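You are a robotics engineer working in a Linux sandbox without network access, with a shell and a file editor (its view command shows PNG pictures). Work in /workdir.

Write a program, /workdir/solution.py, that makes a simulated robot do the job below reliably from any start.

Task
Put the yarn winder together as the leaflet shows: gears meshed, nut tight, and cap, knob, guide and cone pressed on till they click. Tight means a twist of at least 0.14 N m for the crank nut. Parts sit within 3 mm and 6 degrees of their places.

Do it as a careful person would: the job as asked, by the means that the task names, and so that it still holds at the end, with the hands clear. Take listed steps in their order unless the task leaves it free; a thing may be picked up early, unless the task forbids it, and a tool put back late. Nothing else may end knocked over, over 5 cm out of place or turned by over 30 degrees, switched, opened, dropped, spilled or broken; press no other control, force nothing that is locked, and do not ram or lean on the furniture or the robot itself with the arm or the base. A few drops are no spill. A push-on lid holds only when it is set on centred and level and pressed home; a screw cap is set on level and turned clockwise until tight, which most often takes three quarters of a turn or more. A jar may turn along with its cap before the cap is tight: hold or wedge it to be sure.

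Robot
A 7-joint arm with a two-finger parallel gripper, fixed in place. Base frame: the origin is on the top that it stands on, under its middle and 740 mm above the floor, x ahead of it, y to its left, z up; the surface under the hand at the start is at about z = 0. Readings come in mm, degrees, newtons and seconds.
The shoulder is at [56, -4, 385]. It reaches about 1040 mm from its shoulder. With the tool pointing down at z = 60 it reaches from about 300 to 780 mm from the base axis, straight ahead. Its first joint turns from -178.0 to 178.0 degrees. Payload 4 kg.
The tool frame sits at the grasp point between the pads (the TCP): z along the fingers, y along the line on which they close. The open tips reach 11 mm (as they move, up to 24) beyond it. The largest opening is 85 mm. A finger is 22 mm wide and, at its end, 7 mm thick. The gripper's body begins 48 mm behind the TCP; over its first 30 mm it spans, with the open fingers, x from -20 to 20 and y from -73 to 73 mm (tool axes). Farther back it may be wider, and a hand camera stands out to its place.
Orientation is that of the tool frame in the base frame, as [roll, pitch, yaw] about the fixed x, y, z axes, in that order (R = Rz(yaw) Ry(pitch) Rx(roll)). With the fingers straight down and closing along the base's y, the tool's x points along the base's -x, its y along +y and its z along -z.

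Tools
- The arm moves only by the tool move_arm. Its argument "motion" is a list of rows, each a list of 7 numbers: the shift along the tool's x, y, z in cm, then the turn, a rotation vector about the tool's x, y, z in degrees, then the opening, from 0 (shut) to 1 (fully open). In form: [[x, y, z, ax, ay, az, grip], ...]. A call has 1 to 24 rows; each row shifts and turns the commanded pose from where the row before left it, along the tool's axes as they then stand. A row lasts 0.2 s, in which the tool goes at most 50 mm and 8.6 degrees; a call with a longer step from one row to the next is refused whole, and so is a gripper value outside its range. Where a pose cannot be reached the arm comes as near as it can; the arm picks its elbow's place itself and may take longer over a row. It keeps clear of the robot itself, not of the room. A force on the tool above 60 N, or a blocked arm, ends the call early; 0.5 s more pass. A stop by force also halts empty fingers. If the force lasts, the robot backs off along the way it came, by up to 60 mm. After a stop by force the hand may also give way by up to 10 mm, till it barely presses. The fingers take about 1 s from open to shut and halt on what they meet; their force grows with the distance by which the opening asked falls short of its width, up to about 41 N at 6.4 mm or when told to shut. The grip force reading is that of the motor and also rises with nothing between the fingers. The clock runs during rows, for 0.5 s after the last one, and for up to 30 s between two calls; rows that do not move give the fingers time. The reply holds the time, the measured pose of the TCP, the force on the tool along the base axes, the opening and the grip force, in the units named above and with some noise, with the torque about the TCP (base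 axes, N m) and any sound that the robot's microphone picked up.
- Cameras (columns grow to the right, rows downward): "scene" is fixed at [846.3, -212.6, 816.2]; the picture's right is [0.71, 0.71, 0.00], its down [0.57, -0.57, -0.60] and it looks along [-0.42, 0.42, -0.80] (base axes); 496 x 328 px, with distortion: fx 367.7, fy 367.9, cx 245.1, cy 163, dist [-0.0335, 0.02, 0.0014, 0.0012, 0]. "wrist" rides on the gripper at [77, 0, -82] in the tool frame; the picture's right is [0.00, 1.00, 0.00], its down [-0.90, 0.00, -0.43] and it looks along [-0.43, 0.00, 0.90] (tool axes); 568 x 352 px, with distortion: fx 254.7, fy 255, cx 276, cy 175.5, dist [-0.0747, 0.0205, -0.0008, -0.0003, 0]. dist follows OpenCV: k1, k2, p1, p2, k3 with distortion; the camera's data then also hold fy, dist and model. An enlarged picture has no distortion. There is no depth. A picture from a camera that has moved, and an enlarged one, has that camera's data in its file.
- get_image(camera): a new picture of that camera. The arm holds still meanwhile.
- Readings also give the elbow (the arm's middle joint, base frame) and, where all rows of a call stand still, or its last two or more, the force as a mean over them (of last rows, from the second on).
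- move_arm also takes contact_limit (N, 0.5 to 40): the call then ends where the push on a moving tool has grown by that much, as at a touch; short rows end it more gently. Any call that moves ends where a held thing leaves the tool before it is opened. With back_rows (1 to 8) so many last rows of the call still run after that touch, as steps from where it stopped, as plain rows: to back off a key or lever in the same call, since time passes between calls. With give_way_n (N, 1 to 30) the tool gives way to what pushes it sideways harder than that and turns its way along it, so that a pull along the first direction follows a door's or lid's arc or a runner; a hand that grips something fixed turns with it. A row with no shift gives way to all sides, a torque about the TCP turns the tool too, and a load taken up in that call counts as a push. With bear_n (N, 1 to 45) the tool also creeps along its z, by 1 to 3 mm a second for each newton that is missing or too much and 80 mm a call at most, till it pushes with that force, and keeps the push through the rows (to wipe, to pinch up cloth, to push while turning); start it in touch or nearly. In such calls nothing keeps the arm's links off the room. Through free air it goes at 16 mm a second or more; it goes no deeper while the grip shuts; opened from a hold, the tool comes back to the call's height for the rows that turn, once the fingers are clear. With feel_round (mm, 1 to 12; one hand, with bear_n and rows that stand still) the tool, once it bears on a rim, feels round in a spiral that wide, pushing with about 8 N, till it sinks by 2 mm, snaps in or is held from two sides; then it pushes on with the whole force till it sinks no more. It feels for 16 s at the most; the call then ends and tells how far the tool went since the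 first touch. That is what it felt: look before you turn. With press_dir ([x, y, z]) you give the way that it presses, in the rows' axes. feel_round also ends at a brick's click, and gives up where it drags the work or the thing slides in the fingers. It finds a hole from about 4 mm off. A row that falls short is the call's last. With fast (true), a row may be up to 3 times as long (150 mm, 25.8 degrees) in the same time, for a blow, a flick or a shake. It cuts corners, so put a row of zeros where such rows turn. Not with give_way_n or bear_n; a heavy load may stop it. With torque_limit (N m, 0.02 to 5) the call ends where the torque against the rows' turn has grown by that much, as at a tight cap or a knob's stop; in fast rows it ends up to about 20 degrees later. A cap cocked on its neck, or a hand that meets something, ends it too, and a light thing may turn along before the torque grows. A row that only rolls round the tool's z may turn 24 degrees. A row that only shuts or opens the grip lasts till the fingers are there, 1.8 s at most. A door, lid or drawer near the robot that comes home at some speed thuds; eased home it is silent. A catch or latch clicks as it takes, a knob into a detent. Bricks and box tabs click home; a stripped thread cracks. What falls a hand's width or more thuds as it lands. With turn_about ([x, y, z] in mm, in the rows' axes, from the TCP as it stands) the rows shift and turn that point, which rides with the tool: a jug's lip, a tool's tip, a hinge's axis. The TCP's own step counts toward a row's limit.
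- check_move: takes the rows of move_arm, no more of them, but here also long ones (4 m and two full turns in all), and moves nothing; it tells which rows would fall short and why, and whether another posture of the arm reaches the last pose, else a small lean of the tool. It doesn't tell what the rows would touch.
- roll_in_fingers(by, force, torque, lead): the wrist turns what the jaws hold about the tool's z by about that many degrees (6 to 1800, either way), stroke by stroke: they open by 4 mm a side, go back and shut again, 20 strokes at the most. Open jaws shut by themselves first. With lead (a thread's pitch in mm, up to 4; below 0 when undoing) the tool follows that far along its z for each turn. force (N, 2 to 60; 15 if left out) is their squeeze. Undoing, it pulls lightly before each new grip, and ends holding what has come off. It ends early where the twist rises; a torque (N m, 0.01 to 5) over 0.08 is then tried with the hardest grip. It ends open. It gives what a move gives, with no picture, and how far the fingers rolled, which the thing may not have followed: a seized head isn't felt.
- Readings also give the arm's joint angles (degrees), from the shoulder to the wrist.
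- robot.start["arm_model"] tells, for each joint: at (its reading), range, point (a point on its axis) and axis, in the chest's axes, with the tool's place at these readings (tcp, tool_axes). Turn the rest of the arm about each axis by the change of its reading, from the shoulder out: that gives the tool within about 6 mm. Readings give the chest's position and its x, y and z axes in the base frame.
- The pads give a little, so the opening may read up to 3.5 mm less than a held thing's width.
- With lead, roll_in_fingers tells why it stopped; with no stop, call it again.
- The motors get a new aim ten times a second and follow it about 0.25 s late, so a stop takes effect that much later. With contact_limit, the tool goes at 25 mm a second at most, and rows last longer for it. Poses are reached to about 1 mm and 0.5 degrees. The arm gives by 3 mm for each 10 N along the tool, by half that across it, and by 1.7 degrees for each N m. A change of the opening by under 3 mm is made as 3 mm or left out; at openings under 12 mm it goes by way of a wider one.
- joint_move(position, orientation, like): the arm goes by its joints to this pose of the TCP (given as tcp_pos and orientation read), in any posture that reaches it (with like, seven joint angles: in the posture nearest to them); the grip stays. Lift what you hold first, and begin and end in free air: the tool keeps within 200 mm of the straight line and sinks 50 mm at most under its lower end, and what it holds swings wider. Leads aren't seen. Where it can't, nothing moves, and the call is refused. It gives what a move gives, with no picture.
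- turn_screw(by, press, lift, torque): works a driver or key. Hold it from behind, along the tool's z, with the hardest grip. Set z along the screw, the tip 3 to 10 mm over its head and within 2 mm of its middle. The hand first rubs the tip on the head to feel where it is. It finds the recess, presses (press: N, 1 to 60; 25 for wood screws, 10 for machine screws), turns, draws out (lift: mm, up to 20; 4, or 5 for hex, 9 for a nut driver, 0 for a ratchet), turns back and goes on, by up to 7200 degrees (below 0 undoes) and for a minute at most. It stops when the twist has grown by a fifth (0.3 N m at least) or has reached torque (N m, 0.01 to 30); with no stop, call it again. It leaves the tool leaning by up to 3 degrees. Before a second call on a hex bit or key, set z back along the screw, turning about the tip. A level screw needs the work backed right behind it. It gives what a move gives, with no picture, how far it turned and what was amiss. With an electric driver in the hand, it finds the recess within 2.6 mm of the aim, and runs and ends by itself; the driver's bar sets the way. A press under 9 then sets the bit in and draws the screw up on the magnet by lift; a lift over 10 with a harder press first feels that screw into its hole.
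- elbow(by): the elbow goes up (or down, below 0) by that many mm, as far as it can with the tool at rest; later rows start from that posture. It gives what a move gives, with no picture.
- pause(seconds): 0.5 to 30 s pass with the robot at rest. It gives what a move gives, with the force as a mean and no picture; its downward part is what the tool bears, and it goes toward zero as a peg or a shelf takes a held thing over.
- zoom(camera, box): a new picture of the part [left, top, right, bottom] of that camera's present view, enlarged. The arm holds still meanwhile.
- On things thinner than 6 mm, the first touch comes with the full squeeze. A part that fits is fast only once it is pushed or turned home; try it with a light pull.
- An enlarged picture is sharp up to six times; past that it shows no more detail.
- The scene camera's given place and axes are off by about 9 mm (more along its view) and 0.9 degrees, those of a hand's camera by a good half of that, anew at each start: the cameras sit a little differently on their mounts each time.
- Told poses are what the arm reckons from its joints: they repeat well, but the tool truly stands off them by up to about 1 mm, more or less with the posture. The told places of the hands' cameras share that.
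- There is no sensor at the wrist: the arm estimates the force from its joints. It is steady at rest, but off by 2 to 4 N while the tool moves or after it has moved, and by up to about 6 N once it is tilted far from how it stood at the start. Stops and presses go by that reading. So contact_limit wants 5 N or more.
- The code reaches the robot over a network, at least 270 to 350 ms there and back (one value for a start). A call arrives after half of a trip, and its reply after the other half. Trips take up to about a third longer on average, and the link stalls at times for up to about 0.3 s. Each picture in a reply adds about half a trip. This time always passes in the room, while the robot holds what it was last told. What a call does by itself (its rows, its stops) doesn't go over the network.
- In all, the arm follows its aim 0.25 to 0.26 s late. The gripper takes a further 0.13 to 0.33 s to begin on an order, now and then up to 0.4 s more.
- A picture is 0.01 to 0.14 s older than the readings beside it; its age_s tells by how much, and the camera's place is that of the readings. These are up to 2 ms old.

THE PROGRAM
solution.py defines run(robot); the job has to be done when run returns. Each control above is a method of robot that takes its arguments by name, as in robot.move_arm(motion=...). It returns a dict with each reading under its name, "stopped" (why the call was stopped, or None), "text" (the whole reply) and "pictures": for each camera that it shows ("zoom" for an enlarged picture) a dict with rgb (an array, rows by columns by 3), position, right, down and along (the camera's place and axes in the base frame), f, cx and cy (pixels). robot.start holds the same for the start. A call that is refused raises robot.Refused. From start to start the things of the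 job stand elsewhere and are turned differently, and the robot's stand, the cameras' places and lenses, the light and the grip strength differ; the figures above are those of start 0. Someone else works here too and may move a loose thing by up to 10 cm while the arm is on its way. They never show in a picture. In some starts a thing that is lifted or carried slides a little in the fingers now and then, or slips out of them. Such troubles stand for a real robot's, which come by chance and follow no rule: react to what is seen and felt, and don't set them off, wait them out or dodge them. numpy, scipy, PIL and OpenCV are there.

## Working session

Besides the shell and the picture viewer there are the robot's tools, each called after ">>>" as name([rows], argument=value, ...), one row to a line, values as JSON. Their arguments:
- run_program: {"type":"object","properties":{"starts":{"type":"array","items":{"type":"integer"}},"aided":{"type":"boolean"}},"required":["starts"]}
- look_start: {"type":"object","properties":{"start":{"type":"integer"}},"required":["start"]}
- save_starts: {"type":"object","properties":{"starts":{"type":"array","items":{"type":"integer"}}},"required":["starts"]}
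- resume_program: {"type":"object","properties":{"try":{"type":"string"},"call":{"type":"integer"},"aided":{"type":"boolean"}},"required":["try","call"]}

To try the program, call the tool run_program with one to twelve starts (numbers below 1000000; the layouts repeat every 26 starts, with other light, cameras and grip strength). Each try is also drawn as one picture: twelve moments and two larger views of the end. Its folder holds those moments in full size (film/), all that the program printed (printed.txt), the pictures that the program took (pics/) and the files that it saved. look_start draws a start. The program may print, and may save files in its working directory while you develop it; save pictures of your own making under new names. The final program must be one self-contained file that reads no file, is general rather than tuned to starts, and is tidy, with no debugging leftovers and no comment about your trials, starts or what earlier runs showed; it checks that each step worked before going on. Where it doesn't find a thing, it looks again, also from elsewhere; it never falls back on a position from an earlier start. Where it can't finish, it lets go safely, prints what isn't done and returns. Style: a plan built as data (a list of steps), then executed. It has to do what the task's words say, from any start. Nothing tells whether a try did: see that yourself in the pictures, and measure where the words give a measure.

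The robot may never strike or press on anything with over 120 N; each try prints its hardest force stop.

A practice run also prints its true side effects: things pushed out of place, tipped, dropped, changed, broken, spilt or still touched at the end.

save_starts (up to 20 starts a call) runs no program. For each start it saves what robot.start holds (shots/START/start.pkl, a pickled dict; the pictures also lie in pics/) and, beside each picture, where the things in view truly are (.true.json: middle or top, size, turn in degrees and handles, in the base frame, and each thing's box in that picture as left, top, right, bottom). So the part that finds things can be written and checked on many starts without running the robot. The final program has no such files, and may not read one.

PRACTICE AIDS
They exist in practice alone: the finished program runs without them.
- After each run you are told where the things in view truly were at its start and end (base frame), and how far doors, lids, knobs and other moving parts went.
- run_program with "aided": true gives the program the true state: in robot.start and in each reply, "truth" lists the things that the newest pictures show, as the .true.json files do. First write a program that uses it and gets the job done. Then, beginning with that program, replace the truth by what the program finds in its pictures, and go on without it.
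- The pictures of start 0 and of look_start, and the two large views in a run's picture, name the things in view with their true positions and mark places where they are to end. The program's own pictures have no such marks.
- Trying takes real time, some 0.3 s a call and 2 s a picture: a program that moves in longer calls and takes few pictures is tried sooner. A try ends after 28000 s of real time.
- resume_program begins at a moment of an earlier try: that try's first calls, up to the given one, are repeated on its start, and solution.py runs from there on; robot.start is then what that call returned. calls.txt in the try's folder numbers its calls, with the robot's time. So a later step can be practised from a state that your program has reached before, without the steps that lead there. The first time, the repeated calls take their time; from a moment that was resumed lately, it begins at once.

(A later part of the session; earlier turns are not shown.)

```bash
cd /workdir && cat src/40_world.py
```

```text
# --------------------------------------------------------------------------------------- things

@dataclass(frozen=True, eq=False)
class Grip:
    """The round stretch of a part that the pads may close on, and its length if it can be held by its ends."""
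    width: float
    low: float
    high: float
    ends: float = 0.0
    axis: np.ndarray = field(default_factory=frame)


@dataclass(frozen=True, eq=False)
class Rest:
    """A way to lie: the tilts of the thing's axis, and how many headings and rolls tell it apart."""
    tilts: tuple = (0,)
    headings: int = 1
    rolls: int = 1
    floor: float = 0.0
    slack: tuple = (10, 10, 0.5, 0.3, 0.3, 10)


@dataclass(frozen=True, eq=False)
class Thing:
    """Its first rest is the one that it comes in. `settle` decides what its outline leaves open."""
    name: str
    shape: Shape
    colour: Colour
    rests: tuple = ()
    grip: Grip = None
    settle: callable = None

    def laid(self, axes, floor=0.0):
        """The pose with these axes that has its middle over the origin and its foot on `floor`."""
        middle = axes @ self.shape.middle
        return frame((-middle[0], -middle[1], floor - (self.shape.cloud @ axes[2]).min()), axes)

    @functools.cache
    def resting(self, rest):
        axis = self.grip.axis[:3, :3] if self.grip else np.eye(3)
        return np.array([self.laid(pointing(yaw, tilt) @ turn(0, 0, roll) @ axis.T, rest.floor)
                         for tilt in rest.tilts for yaw in np.arange(0, 360, 360 / rest.headings)
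                         for roll in np.arange(0, 360, 360 / rest.rolls)])


def find_spin(marks, view, pose, blockers):
    """The pose, turned about its z so that the marks lie where the view shows bare metal."""
    poses = [spun(pose, angle) for angle in range(0, 360, 2)]
    points = np.array([carry(turned, marks) for turned in poses])
    metal = sample(cv2.GaussianBlur(view.likeness(GREY), (0, 0), 1.5 / view.grain(pose[:3, 3])), view.project(points))
    return poses[(metal * view.shows(points.reshape(-1, 3), blockers).reshape(metal.shape)).sum(1).argmax()]


def find_bore(view, pose, blockers):
    """The knob's pose, end for end if need be: its groove is nearer to the end with the bore."""
    rim = circle(48)
    rim = rim[rim @ unit(carry(inverse(pose), view.eye[:3, 3]) * (1, 1, 0)) > 0.7] * 8.45
    heights = np.arange(10, 30.1, 0.2)
    light = sample(view.logs.mean(2), view.project(carry(pose, rim + UP * heights[:, None, None]))).mean(1)
    groove = heights[(ndimage.median_filter(light, 21) - light).argmax()]
    return pose if groove < 20 else pose @ frame(UP * 40, turn(180, 0, 0))


def find_hub(view, pose, blockers):
    """The cone's pose, rolled about its barrel so that its slanting hub is where the view shows it."""
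    poses = [spun(pose @ BARREL, angle) @ inverse(BARREL) for angle in range(0, 360, 12)]
    flange = [CONE_SHAPE.solids[0].moved(pose), *blockers]
    return max(poses, key=lambda rolled: fit(HUB, rolled, [view], (1,) * 6, flange, reaches=(1.2,)).support)


def toppled(*tilts, rolls=1):
    return Rest(tilts, 24, rolls, slack=(10, 10, 6, 10, 10, 10))


UPRIGHT, UPSIDE_DOWN, PROPPED = Rest(), Rest((180,)), Rest((15,), 8, floor=2, slack=(10, 10, 8, 10, 10, 10))

BASE = Thing('base', BASE_SHAPE, CREAM, (Rest(headings=72),))
LEAFLET = Thing('leaflet', LEAFLET_SHAPE, WHITE)
BLOCK = Thing('peg block', BLOCK_SHAPE, WOOD, (Rest(headings=48),))
PIN = Thing('crank pin', PIN_SHAPE, GREY)
HUB = Thing('hub of the cone', Shape(CONE_SHAPE.forms[1:], CONE_SHAPE.solids[3:]), WHITE)
SMALL_GEAR = Thing('small gear', SMALL_GEAR_SHAPE, WHITE, (UPRIGHT, toppled(105)), Grip(19, 18, 40))
IDLER = Thing('idler gear', IDLER_SHAPE, YELLOW, (UPRIGHT, PROPPED), Grip(19, 12.5, 24))
CRANK_GEAR = Thing('crank gear', CRANK_GEAR_SHAPE, RED, (UPRIGHT, PROPPED), Grip(21.6, 12.5, 24),
                   functools.partial(find_spin, carry(CRANK_PIN, np.outer((4, 8, 12, 16), UP))))
NUT = Thing('crank nut', NUT_SHAPE, BLACK, (UPRIGHT, toppled(90)), Grip(26, 2.5, 15))
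CAP = Thing('axle cap', CAP_SHAPE, BLUE, (UPRIGHT, toppled(90), UPSIDE_DOWN), Grip(18, 2.2, 13))
KNOB = Thing('crank knob', KNOB_SHAPE, WOOD, (Rest((90,), 36), UPRIGHT), Grip(17, 10, 37, ends=40), find_bore)
GUIDE = Thing('yarn guide', GUIDE_SHAPE, BLACK, (Rest(floor=4, slack=(10, 10, 0.5, 1, 1, 10)), toppled(90)),
              Grip(16, 23, 49), functools.partial(find_spin, EYELET))
CONE = Thing('winding cone', CONE_SHAPE, WHITE, (toppled(107, 92, 77, rolls=4),),
             Grip(33, 8, 80, axis=BARREL), find_hub)
LOOSE = (BLOCK, CONE, CRANK_GEAR, IDLER, SMALL_GEAR, GUIDE, NUT, KNOB, CAP)


# ---------------------------------------------------------------------------------------- world

CORNER, EXTENT = np.array([-400.0, -1120.0]), np.array([1680, 2240])
COARSE, FINE = 8, 2
BARE, TALL = -99.0, 900.0
SURE = 0.3


def grid(cell, corner=CORNER, extent=EXTENT):
    """The middles of the cells of a grid on the table, as an array of points by x and y."""
    xs, ys = (start + np.arange(cell / 2, size, cell) for start, size in zip(corner, extent))
    return np.stack(np.broadcast_arrays(xs[:, None], ys, 0.0), -1)


class Room:
    """The height of everything that is in the hand's way, over each spot of the table."""

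    def __init__(self, unknown, clouds):
        self.heights = np.kron(unknown, np.ones((COARSE // FINE,) * 2, np.float32))
        for cloud in clouds:
            np.maximum.at(self.heights, self.cells(cloud), cloud[:, 2])
        self.grown = {}

    def cells(self, points):
        return tuple(np.clip(((points[..., i] - CORNER[i]) / FINE).astype(int), 0, self.heights.shape[i] - 1)
                     for i in (0, 1))

    def clears(self, poses, cloud, aside, above):
        """For each pose, whether the cloud keeps these distances beside and above everything."""
        if aside not in self.grown:
            cells = round(aside / FINE)
            square = cv2.dilate(self.heights, np.ones((2 * (cells // 2) + 1,) * 2, np.uint8))
            cross = cv2.getStructuringElement(cv2.MORPH_CROSS, (3, 3))
            self.grown[aside] = np.maximum(cv2.dilate(square, cross, iterations=cells - cells // 2), 0)
        points = np.float32(cloud) @ np.float32(poses[:, :3, :3].transpose(0, 2, 1)) + np.float32(poses[:, None, :3, 3])
        return (points[..., 2] > self.grown[aside][self.cells(points)] + above).all(1)

    def space(self, points):
        """How far each point on the table is from the nearest thing."""
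        taken = cv2.dilate(self.heights, np.ones((3, 3), np.uint8)) > 0
        return cv2.distanceTransform(np.uint8(~taken), cv2.DIST_L2, 5)[self.cells(points)] * FINE


class World:
    """What the pictures have shown: where the known things are, and how tall the rest may be."""

    def __init__(self, camera):
        self.camera = camera
        self.poses = {}
        self.doubted = set(LOOSE)
        self.fallen = set()
        self.decoys = []
        self.fixed = {BASE, LEAFLET}
        self.ground = grid(COARSE)
        self.unknown = np.full(self.ground.shape[:2], TALL, np.float32)

    def solids(self, *without):
        return [solid.moved(pose) for thing, pose in self.poses.items() if thing not in without
                for solid in thing.shape.solids]

    def middle(self, thing):
        return carry(self.poses[thing], thing.shape.middle)

    def room(self, *without):
        out = self.ground - SHOULDER
        radius, ahead = np.hypot(out[..., 0], out[..., 1]), out[..., 0] > 0.25 * np.abs(out[..., 1])
        unknown = np.where(radius < np.where(ahead, 490, 230), np.minimum(self.unknown, 300), self.unknown)
        unknown[STAND.solids[0].distance(self.ground) < 12] = BARE
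        if LEAFLET in self.poses:
            unknown[LEAFLET_SHAPE.solids[1].moved(self.poses[LEAFLET]).distance(self.ground) < 14] = BARE
        return Room(unknown, [STAND.cloud] + [carry(pose, thing.shape.cloud) for thing, pose in self.poses.items()
                                              if thing not in without])

    def carve(self, view):
        """Lowers the unknown to the lines of sight that end on the table or on a known thing."""
        free = cv2.morphologyEx(np.uint8(view.likeness(TABLE) > 0.5), cv2.MORPH_CLOSE, np.ones((3, 3), np.uint8))
        count, labels, stats, _ = cv2.connectedComponentsWithStats(free)
        free = (labels > 0) & (stats[labels, cv2.CC_STAT_AREA] > 1500)
        free = (free | view.cover(self.solids(LEAFLET, *self.doubted), 4)) & ~view.cover(view.hand, 3)
        for level in range(0, 450, 15):
            higher = self.unknown > level
            columns, rows = np.round(np.clip(view.project(self.ground[higher] + UP * level), -1, 9999)).astype(int).T
            seen = (columns >= 0) & (rows >= 0) & (columns < view.size[1]) & (rows < view.size[0])
            seen[seen] = free[rows[seen], columns[seen]]
            self.unknown[higher] = np.where(seen, level or BARE, self.unknown[higher])

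    def place_leaflet(self):
        """Finds the leaflet by its lower edge: a line of its length that faces the base, with table in front."""
        along = np.arange(-200, 201, 10)
        marks = [(x, y, -1) for x in along for y in (10, 26)] + [(x, y, 1) for x in along for y in (-10, -22)]
        marks = np.array(marks + [(x, y, 3) for x in (-238, -224, 224, 238) for y in (-10, 0, 10)], float)
        bare = np.float32(self.unknown < 0) * 2 - 1
        best = 0.45
        for yaw in range(-24, 25, 2):
            axes = spun(self.poses[BASE], yaw)[:3, :3]
            feet = carry(self.poses[BASE], grid(6, (-150, 50), (300, 300)).reshape(-1, 3))
            cells = (feet[:, None, :2] + marks[:, :2] @ axes[:2, :2].T - CORNER) / COARSE - 0.5
            scores = sample(bare, cells[..., ::-1]) @ marks[:, 2] / np.abs(marks[:, 2]).sum()
            if scores.max() > best:
                best, self.poses[LEAFLET] = scores.max(), frame(feet[scores.argmax()] * (1, 1, 0), axes)

    def evidence(self, view, thing):
        """For each pixel: 1 where it may show the thing, below 0 where it shows something else."""
        evidence = 1.3 * view.likeness(thing.colour) - 0.3 - 0.7 * view.likeness(TABLE)
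        alike = [other for other in self.poses if other not in (thing, *self.doubted)
                 and (other is LEAFLET or other.colour is thing.colour or {other.colour, thing.colour} == {CREAM, WHITE})]
        others = [solid.moved(self.poses[other]) for other in alike for solid in other.shape.solids]
        evidence[view.cover(view.hand + others, 2)] = -0.1
        return evidence

    def sightings(self, view, thing):
        """Places where the view shows a patch of the thing's colour and size on the table."""
        bulk = thing.shape.bulk[0].moved(thing.resting(thing.rests[0])[0])
        size = np.sqrt(np.sort(bulk.half)[1:].prod())
        centre = self.poses.get(BASE, frame(view.eye[:3, 3]))[:2, 3]
        points = grid(max(2.5, size / 4), centre - 620, (1240, 1240)) + UP * bulk.pose[2, 3]
        pixels, spread = view.project(points), size / max(2.5, size / 4)
        like = sample(np.maximum(self.evidence(view, thing), 0), pixels)
        table = cv2.GaussianBlur(sample(view.likeness(TABLE), pixels), (0, 0), 1.6 * spread)
        near, round_about = (cv2.GaussianBlur(like, (0, 0), k * spread) for k in (0.55, 1.6))
        promise = (near - round_about) * np.minimum(table * 4, 1)
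        peaks = (promise > 0.15) & (promise == ndimage.maximum_filter(promise, int(3 * spread)))
        return list(points[peaks][np.argsort(-promise[peaks])])

    def floor_under(self, view, thing, point):
        """The height of the surface that a fallen thing lies on, if the view shows it at the point."""
        tops = [0.0]
        for other in (self.fixed | {BLOCK}) & set(self.poses) - {LEAFLET}:
            bulk = other.shape.bulk[0].moved(self.poses[other])
            top = bulk.corners[:, 2].max()
            if bulk.distance(view.at_height(view.project(point), top + 10) - UP * 11) < 0:
                tops.append(top)
        return max(tops) if thing in self.fallen else 0.0

    def recognise(self, view, thing, point):
        """The find that best explains the thing's colour near the point."""
        evidence, blockers = self.evidence(view, thing), self.solids(thing, *self.doubted)
        best, slack, reach = Find(), None, max(2.0, thing.shape.radius / 10)
        for rest in thing.rests if thing in self.fallen else thing.rests[:1]:
            poses = thing.resting(rest).copy()
            poses[:, 2, 3] += self.floor_under(view, thing, point)
            poses[:, :2, 3] += view.at_height(view.project(point), carry(poses[0], thing.shape.middle)[2])[:2]
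            tried, matches = [], match_silhouettes(view, evidence, thing.shape, poses)
            for pose, fill in matches:
                axis = (pose @ thing.grip.axis)[:3, 2] if thing.grip else pose[:3, 0]
                is_new = all(angle_between(axis, other) > 12 for other in tried)
                if is_new and len(tried) < 6 and fill > max(0.15, 0.7 * matches[0][1]):
                    tried.append(axis)
                    find = fit(thing, pose, [view], rest.slack, blockers, reaches=np.geomspace(reach, 0.6, 5))
                    if find.support > best.support:
                        best, slack = find, rest.slack
        if thing.settle and best.score > SURE / 2:
            best = fit(thing, thing.settle(view, best.pose, blockers), [view], slack, blockers, reaches=(2, 1, 0.6))
        return best

    def examine(self, thing, point):
        """Takes a close picture at the point and tells whether the thing is there; notes its pose."""
        find = self.recognise(self.camera.close(point, 1.25 * thing.shape.radius + 12), thing, point)
        if find.score > SURE:
            self.poses[thing] = find.pose
            self.doubted.discard(thing)
        return find.score > SURE

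    def has_left(self, view, thing):
        """Whether the view shows bare table where the thing was."""
        bulk = thing.shape.bulk[0]
        points = carry(self.poses[thing] @ bulk.pose, circle(8) * bulk.half * 0.5)
        points = points[view.shows(points, self.solids(thing), 8)]
        return len(points) > 4 and sample(view.likeness(TABLE), view.project(points)[None]).mean() > 0.35

    def glance(self):
        """Takes a wide picture, notices what has moved, and seeks all that is in doubt."""
        view = self.camera.wide()
        self.doubted |= {thing for thing in self.poses if thing not in self.fixed and self.has_left(view, thing)}
        for thing in LOOSE:
            if thing in self.doubted:
                points = self.sightings(view, thing)
                if thing is GUIDE and BLOCK in self.poses:
                    points[:0] = [carry(self.poses[BLOCK] @ hole, thing.shape.middle) for hole in BLOCK_HOLES]
                points = [point for point in points if view.shows(point[None], border=6)[0]]
                points.sort(key=lambda point: sum(length(point - decoy) < 25 for decoy in self.decoys))
                any(self.examine(thing, point) for point in points[:3])
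        self.carve(view)
```

```bash
cd /workdir && cat src/50_plan.py; cat dev/v4.py; cat dev/ed.py; cat dev/v1.py
```

```text
# ------------------------------------------------------------------------------------- planning

STANDOFF = 55.0
PLAY = 9.0
SLANTS = (0, 18, 36, 45, 54, 63, 72, 90, 108, 126, 144)
WIDE_BERTH = (16, 14)
SIGHT = turn(0, -15, 0) @ UP
LOOK_AXES = np.array([pointing(yaw, tilt) @ turn(0, 0, roll) @ DOWN for tilt in (0, 15, 30, 45, 60)
                      for yaw in range(0, 360, 30 if tilt else 360) for roll in range(0, 360, 20)])


@functools.cache
def hand_clouds(gap):
    """Points on the fingertips, and points on the rest of the hand, in the tool's frame."""
    solids = fingers(gap) + WRIST
    clouds = [np.vstack([solid.surface(step) for solid in some]) for some, step in ((solids[:4], 4), (solids[4:], 10))]
    return [cloud[np.min([solid.distance(cloud) for solid in solids], 0) > -1] for cloud in clouds]


@dataclass
class Holds:
    """Ways to hold a part at one width: the tool's poses in the part's frame, and their costs."""
    width: float
    poses: np.ndarray
    costs: np.ndarray


@functools.cache
def side_holds(part, most_slant):
    """The holds across the part's round stretch, with the hand slanting from its axis by no more than this."""
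    grip, found = part.grip, []
    tip = fingertip(grip.width)
    axis = np.outer(np.arange(grip.low, grip.high, 0.5), UP)
    for slant, depth, rise in itertools.product(SLANTS, (-3, 0, 2, 4, 8, 13), (0, 4, 10, 26, 46)):
        axes = turn(0, slant, 0) @ DOWN
        height = grip.low + rise - depth * axes[2, 2] + 11 * abs(axes[2, 0])
        pose = frame(UP * height, axes) @ frame(UP * (depth - tip))
        across, _, along = carry(inverse(pose), axis).T
        held = (np.abs(across) < 10) & (along < tip - 1) & (along > tip - 36)
        if held.sum() >= 12 and slant <= most_slant and (slant or not depth):
            cost = 0.3 * rise + max(0, 20 - held.sum() / 2) + 3 * max(0, 0.25 * grip.width - (tip - along[held]).mean())
            for flip, price in ((180, 0), (0, 25)) if slant else ((0, 0),):
                found += [(spun(grip.axis, angle) @ spun(pose, flip), cost + price) for angle in range(0, 360, 15)]
    return Holds(grip.width, *map(np.array, zip(*found)))


@functools.cache
def end_holds(part):
    """The holds with a pad on each end of the part."""
    span = part.grip.ends
    found = [(frame(UP * span / 2, turn(0, 0, angle) @ turn(side, 0, 0)) @ frame((aside, 0, 5 - fingertip(span))), abs(aside))
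             for angle in range(0, 360, 10) for side in (-90, 90) for aside in (-7, -4, 0, 4, 7)]
    return Holds(span, *map(np.array, zip(*found)))


def strain(poses):
    """How awkward it is for the arm to work at each pose; infinite where it cannot."""
    costs = np.full(len(poses), np.inf)
    tilts = np.degrees(np.arccos(np.clip(-poses[:, 2, 2], -1, 1)))
    poses, tilts = poses[tilts < 80], tilts[(chosen := tilts < 80)]
    if chosen.any():
        raised = poses + frame(UP * 60) - frame()
        spare = np.min([leeway(joints_for(some)) for some in (poses, poses @ frame(-UP * STANDOFF), raised)], 0)
        costs[chosen] = np.where(spare < 0, np.inf, np.maximum(15 - spare, 0) + (tilts / 16) ** 2 + 30 * np.abs(poses[:, 2, 1]))
    return costs


def effort(poses, joints):
    """The cost of the time that the arm takes from these joint angles to each pose."""
    return 0.05 * np.abs(joints_for(poses) - joints).max(1)


def crowding(poses, opening, room):
    """How close the open hand comes to other things at each pose; infinite where it may touch."""
    tips, body = hand_clouds(opening)
    costs = np.zeros(len(poses))
    for cloud, aside, above, price in ((tips, 2, 1.3, np.inf), (body, 8, 5, np.inf), (body - UP * STANDOFF, 8, 5, np.inf),
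                                       (tips, 4, 1.3, 25), (tips, 8, 1.3, 8), (body, 16, 12, 10)):
        left = np.isfinite(costs)
        costs[left] += np.where(room.clears(poses[left], cloud, aside, above), 0, price)
    return costs


def fouling(part, holds, opening):
    """Infinite for each hold in which the open hand would meet the part itself."""
    costs = np.zeros(len(holds))
    for cloud, margin in zip(hand_clouds(opening), (1.2, 6)):
        points = cloud[cloud[:, 2] > -170] @ holds[:, :3, :3].transpose(0, 2, 1) + holds[:, None, :3, 3]
        for solid in part.shape.solids:
            costs[solid.distance(points).min(1) < margin] = np.inf
    return costs


def cheapest(costs, further, count=1):
    """The `count` least of the finite sums of `costs` and `further(indices)`, as indices and sums.

    `further` is slow and never below zero, so it is reckoned only as far as it can matter.
    """
    order = np.argsort(costs)[:np.isfinite(costs).sum()]
    sums = np.full(len(costs), np.inf)
    for start in range(0, len(order), 100):
        batch = order[start:start + 100]
        if (sums <= costs[batch[0]]).sum() >= count:
            break
        sums[batch] = costs[batch] + further(batch)
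    best = np.argsort(sums)[:min(count, np.isfinite(sums).sum())]
    return best, sums[best]


@dataclass
class Transfer:
    """A hold on a part, at some width, and the pose to bring the part to."""
    part: Thing
    width: float
    hold: np.ndarray
    target: np.ndarray
    cost: float


def picks(part, pose, holds, room, joints, count):
    """The best of the holds for taking the part where it is."""
    poses, opening = pose @ holds.poses, holds.width + PLAY

    def further(some):
        costs = crowding(poses[some], opening, room)
        costs[np.isfinite(costs)] += fouling(part, holds.poses[some[np.isfinite(costs)]], opening)
        return costs

    best, costs = cheapest(holds.costs + strain(poses) + effort(poses, joints), further, count)
    return Holds(holds.width, holds.poses[best], costs)


def transfer(part, pose, holds, targets, wishes, room):
    """The best pair of a hold and a target for the part at `pose`, or None."""
    if not len(holds.poses):
        return None
    poses = (targets @ holds.poses[:, None]).reshape(-1, 4, 4)
    starts = np.repeat(joints_for(pose @ holds.poses), len(targets), 0)
    best, costs = cheapest((holds.costs[:, None] + wishes).ravel() + strain(poses),
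                           lambda some: effort(poses[some], starts[some]) + crowding(poses[some], holds.width + PLAY, room))
    if not len(best):
        return None
    hold, target = divmod(best[0], len(targets))
    return Transfer(part, holds.width, holds.poses[hold], targets[target], costs[0])


def parking(part, near, room):
    """Poses in which the part can be left on free table and taken up again easily, and their costs."""
    spots = grid(16, SHOULDER[:2] - (300, 700), (1000, 1400)).reshape(-1, 3)
    spare = room.space(spots) - part.shape.radius
    costs = (0.03 * np.linalg.norm(spots - near, axis=1) + 0.4 * np.maximum(80 - spare, 0)
             + 0.3 * np.maximum(np.abs(np.linalg.norm(spots - SHOULDER * (1, 1, 0), axis=1) - 490) - 80, 0))
    costs[spare < 25] = np.inf
    targets, wishes = [], []
    for _ in range(2):
        spot, cost = spots[costs.argmin()], costs.min()
        costs[np.linalg.norm(spots - spot, axis=1) < 120] = np.inf
        for tilt in (rest.tilts[0] for rest in part.rests if not rest.floor and rest is not UPSIDE_DOWN):
            for away, roll in itertools.product(range(-150, 181, 30) if tilt else (0,), range(0, 360, 15)):
                axes = pointing(heading(SHOULDER - spot) + away, tilt) @ turn(0, 0, roll) @ part.grip.axis[:3, :3].T
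                targets.append(shifted(part.laid(axes), spot))
                wishes.append(cost + (70 + 0.3 * abs(abs(away) - 75) if tilt else 0))
    return np.array(targets), np.array(wishes)


def viewpoint(point, distance, wish, camera, joints, room, blockers):
    """The best pose from which to look at the point; `wish` prices the ways back to the camera and the joints."""
    axes = np.tile(LOOK_AXES, (3, 1, 1))
    stretch = np.repeat([1.0, 1.25, 1.6], len(LOOK_AXES))
    eyes = point - axes @ SIGHT * distance * stretch[:, None]
    poses = np.tile(frame(), (len(axes), 1, 1))
    poses[:, :3, :3], poses[:, :3, 3] = axes, eyes - axes @ camera.place[:3, 3]
    costs = strain(poses) + effort(poses, joints) + 40 * (stretch - 1) + wish(-axes @ SIGHT, joints_for(poses))
    cloud = np.vstack(hand_clouds(45))

    def further(some):
        hidden = np.any([solid.hides(eyes[some], point + UP * 4) for solid in blockers], 0)
        return 60 * hidden + np.where(room.clears(poses[some], cloud, 24, 24), 0, np.inf)

    best, _ = cheapest(costs, further)
    if not len(best):
        raise Setback('there is no place to look from')
    return poses[best[0]]


def sweep(start, end, step=1.5):
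    """Joint angles from `start` to `end`, at most `step` apart."""
    return np.linspace(start, end, 2 + int(np.abs(end - start).max() / step))


def route(start, joints, goal, cloud, room):
    """The lowest clear way: poses to pass before going by the joints, and poses to pass after that."""
    ends = []
    for pose in (start, goal):
        raised = np.array([shifted(pose, UP * rise) for rise in range(0, 330, 10)])
        ends.append(raised[room.clears(raised, cloud, *WIDE_BERTH).argmax()])
    for pull, rise in itertools.product((0, 0.5, 1), (0, 20, 45, 80, 130, 200, 280)):
        level = min(end[2, 3] for end in ends) + rise
        highs = [shifted(end, UP * max(0, level - end[2, 3])) for end in ends]
        outs = [(high[:3, 3] - SHOULDER) * (1, 1, 0) for high in highs]
        inner = [shifted(high, pull * (unit(out) * 430 - out)) for high, out in zip(highs, outs)]
        legs = np.array([pose for high, near in zip(highs, inner) for pose in [high] + line(high, near, 20)])
        first, last = joints_for(inner)
        stays = length(inner[0][:3, 3] - start[:3, 3]) < 1
        way = np.vstack([legs, poses_at(sweep(joints if stays else first, last))])
        if leeway(joints_for(legs)).min() > -4 and room.clears(way, cloud, *WIDE_BERTH).all():
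            return [] if stays else [highs[0], inner[0]], [inner[1], highs[1], goal]
    raise Setback('there is no clear way for the hand')
# offline planner check on survey data
import sys; sys.path.insert(0,'dev')
from v2 import *
import v1
exec(open('src/50_plan.py').read(),v1.__dict__); from v1 import *
def world(f):
    D,cam,V,W,wides=prep(f); c='out/cachew_'+f[9:16]+'.pkl'
    if os.path.exists(c):
        P,W.unknown=pickle.load(open(c,'rb')); W.poses.update({BY[n]:p for n,p in P.items()}); W.doubted=set(); return D,cam,W
    for th in LOOSE:
        best=Find()
        if th is BLOCK:
            for v in wides:
                for p in W.sightings(v,th):
                    if length(p-D['truth']['yarn guide']['centre'])<120: best=max(best,W.recognise(v,th,p),key=lambda a:a.score)
        elif th.name in D['truth']:
            for v in [v for t,v,_ in V if t==th.name]+wides:
                p=np.array(D['truth'][th.name]['centre'])
                if v.shows(p[None])[0] and best.score<.25: best=max(best,W.recognise(v,th,p),key=lambda a:a.score)
            if best.score<.25 and th is not CONE: best=Find(frame(p*(1,1,0)+UP*th.rests[0].floor))
        if best.pose is not None: W.poses[th]=best.pose; W.doubted.discard(th)
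    for v in wides: W.carve(v)
    pickle.dump(({t.name:p for t,p in W.poses.items() if t in LOOSE},W.unknown),open(c,'wb'))
    return D,cam,W
SE=[(SMALL_GEAR,SPINDLE@frame(UP*18),0),(IDLER,AXLE@frame(UP*18),0),(CRANK_GEAR,CRANK@frame(UP*18),0),(NUT,CRANK@frame(UP*48.7),0),(CAP,AXLE@frame(UP*43.2),45),(KNOB,None,72),(GUIDE,SOCKET@frame(UP*16.7),80),(CONE,SPINDLE@frame(UP*58),90)]
def aside(W,th,J):
    room=W.room(th); pose=W.poses[th]; tg=parking(th,W.middle(th),room)
    for H in [side_holds(th,180)]+([end_holds(th)] if th.grip.ends else []):
        T=transfer(th,pose,picks(th,pose,H,room,J,60),*tg,room)
        if T: return T
def tl(p): return round(angle_between(p[:3,2],-UP))
if __name__=='__main__':
  ims=[]
  for f in FILES:
    D,cam,W=world(f); out=[]; t0=time.time(); J=np.array([30,30,0,90,0,60,0.])
    h=W.room().heights; ims.append(cv2.applyColorMap(np.uint8(np.clip(np.where(h<0,0,np.sqrt(np.maximum(h,0))*11+30),0,255)),cv2.COLORMAP_TURBO)[100:740,200:1000][::-2,::-2])
    if CONE in W.poses and PLATE.moved(W.poses[BASE]).distance(carry(W.poses[CONE],CONE.shape.cloud)*(1,1,0)+UP*5).min()<8:
        T=aside(W,CONE,J)
        out.append('ASIDE '+(f'{T.cost:.0f}' if T else 'FAIL'))
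        if T: W.poses[CONE]=T.target
    for th,pl,ms in SE:
        seat=W.poses[BASE]@pl if pl is not None else W.poses[CRANK_GEAR]@CRANK_PIN
        tg=np.array([spun(seat,a) for a in range(0,360,15)]); a=np.abs(wrapped(np.arange(0,360,15)+(45 if th is CRANK_GEAR else 0)))
        wi={CRANK_GEAR:a*.2,GUIDE:np.where(a%180,40,a/30)}.get(th,a*0.)
        s=th.name.split()[-1][:4]+':'
        if th not in W.poses: out.append(s+'?'); W.poses[th]=seat; continue
        for k in range(3):
            room=W.room(th); pose=W.poses[th]
            T=transfer(th,pose,picks(th,pose,side_holds(th,ms),room,J,300),tg,wi,room)
            if T and (k or T.cost<80): s+=f'{T.cost:.0f}({tl(pose@T.hold)},{tl(T.target@T.hold)})'; break
            R=aside(W,th,J)
            if not R: s+='FAIL'; break
            s+=f'R{R.cost:.0f}({tl(pose@R.hold)},{tl(R.target@R.hold)}{"E" if R.width==40 else ""})>'; W.poses[th]=R.target
        W.poses[th]=T.target if T else seat; out.append(s)
    print(f[14:16],' '.join(out),f'{time.time()-t0:.0f}s',flush=True)
  mont(ims,4,'out/a.png')
def sub(fn,old,new,cnt=1):
    fn={'H':'src/00_head.py','S':'src/10_shapes.py','A':'src/20_arm.py','V':'src/30_vision.py','W':'src/40_world.py','P':'src/50_plan.py','J':'src/60_job.py'}.get(fn,fn)
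    s=open(fn).read(); assert old in s,(fn,old); assert cnt!=1 or s.count(old)==1,('ambiguous',fn,old); open(fn,'w').write(s.replace(old,new) if cnt!=1 else s.replace(old,new,1))
def between(fn,a,b,new):
    fn={'H':'src/00_head.py','S':'src/10_shapes.py','A':'src/20_arm.py','V':'src/30_vision.py','W':'src/40_world.py','P':'src/50_plan.py','J':'src/60_job.py'}.get(fn,fn)
    s=open(fn).read(); assert s.count(a)==1,(a,s.count(a)); i=s.index(a); j=s.index(b,i+1) if b else len(s); open(fn,'w').write(s[:i]+new+s[j:])
# offline: sightings on wides + recognise on stored zooms
import pickle,glob,cv2,numpy as np,sys,time
sys.path.insert(0,'dev'); from fit0 import grid as mont
exec(''.join(open(f).read() for f in sorted(glob.glob('src/[0-4]*.py'))))
np.set_printoptions(precision=2,suppress=True,linewidth=200)
class FR: pass
def load(f):
    D=pickle.load(open(f,'rb')); r=FR(); r.start=D['start']; arm=Arm(r); cam=Camera(arm)
    V=[(e['tag'],View(e['pic'],cam,e['gap']),e['pic']['rgb']) for e in D['log']]; cam.balance([v for t,v,_ in V if t=='wide'])
    for t,v,rgb in V: v.rgb=rgb
    return D,cam,V
def overlay(v,items,sc=1):
    im=cv2.resize(v.rgb,None,fx=sc,fy=sc,interpolation=cv2.INTER_CUBIC)[:,:,::-1].copy()
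    for th,pose in items:
        if pose is None: continue
        P,_,O=th.shape.edges(carry(inverse(pose),v.eye[:3,3])) if th.shape.forms else (th.shape.solids[0].surface(20),0,np.ones((999,3)))
        for u,o in zip(v.project(carry(pose,P)),O): cv2.circle(im,tuple(np.round(((u+.5)*sc-.5)*8).astype(int).clip(-99999,99999).tolist()),9,(0,255,0) if o.any() else (255,0,255),-1,cv2.LINE_AA,3)
    return im
BY={t.name:t for t in LOOSE}
FILES=sorted(glob.glob('runs/01[34]_*/log.pkl'))
if __name__=='__main__':
    res={}; ims=[]
    for f in FILES:
        D,cam,V=load(f); W=World(cam); t0=time.time(); out=[]
        wides=[v for t,v,_ in V if t=='wide']; best=(None,None,0)
        for v in wides:
            for p in W.sightings(v,BASE)[:2]:
                r=W.recognise(v,BASE,p); out.append(round(r[2],2))
                if r[2]>best[2]: best=r; bv=v
        W.poses[BASE]=best[0]
        for v in wides: W.carve(v)
        W.place_leaflet(); L=W.poses.get(LEAFLET); lt=min((t for n,t in D['truth'].items() if n.startswith('leaflet')),key=lambda t:length(np.array(t['centre'])-best[0][:3,3]),default=dict(centre=[0,0,0],yaw=0))
        print(f[9:16],out,best[0][:2,3].round(0),round(heading(best[0][:3,0])),'leaf',None if L is None else ((carry(L,(0,92,133))-lt['centre']).round(0),round(wrapped(heading(L[:3,0])-lt['yaw']))),round(time.time()-t0,1))
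        ims.append(overlay(bv,[(BASE,best[0])]+([(LEAFLET,L)] if L is not None else []))[:260])
    mont([cv2.resize(i,None,fx=.7,fy=.7,interpolation=cv2.INTER_AREA) for i in ims],4,'out/a.png')
```

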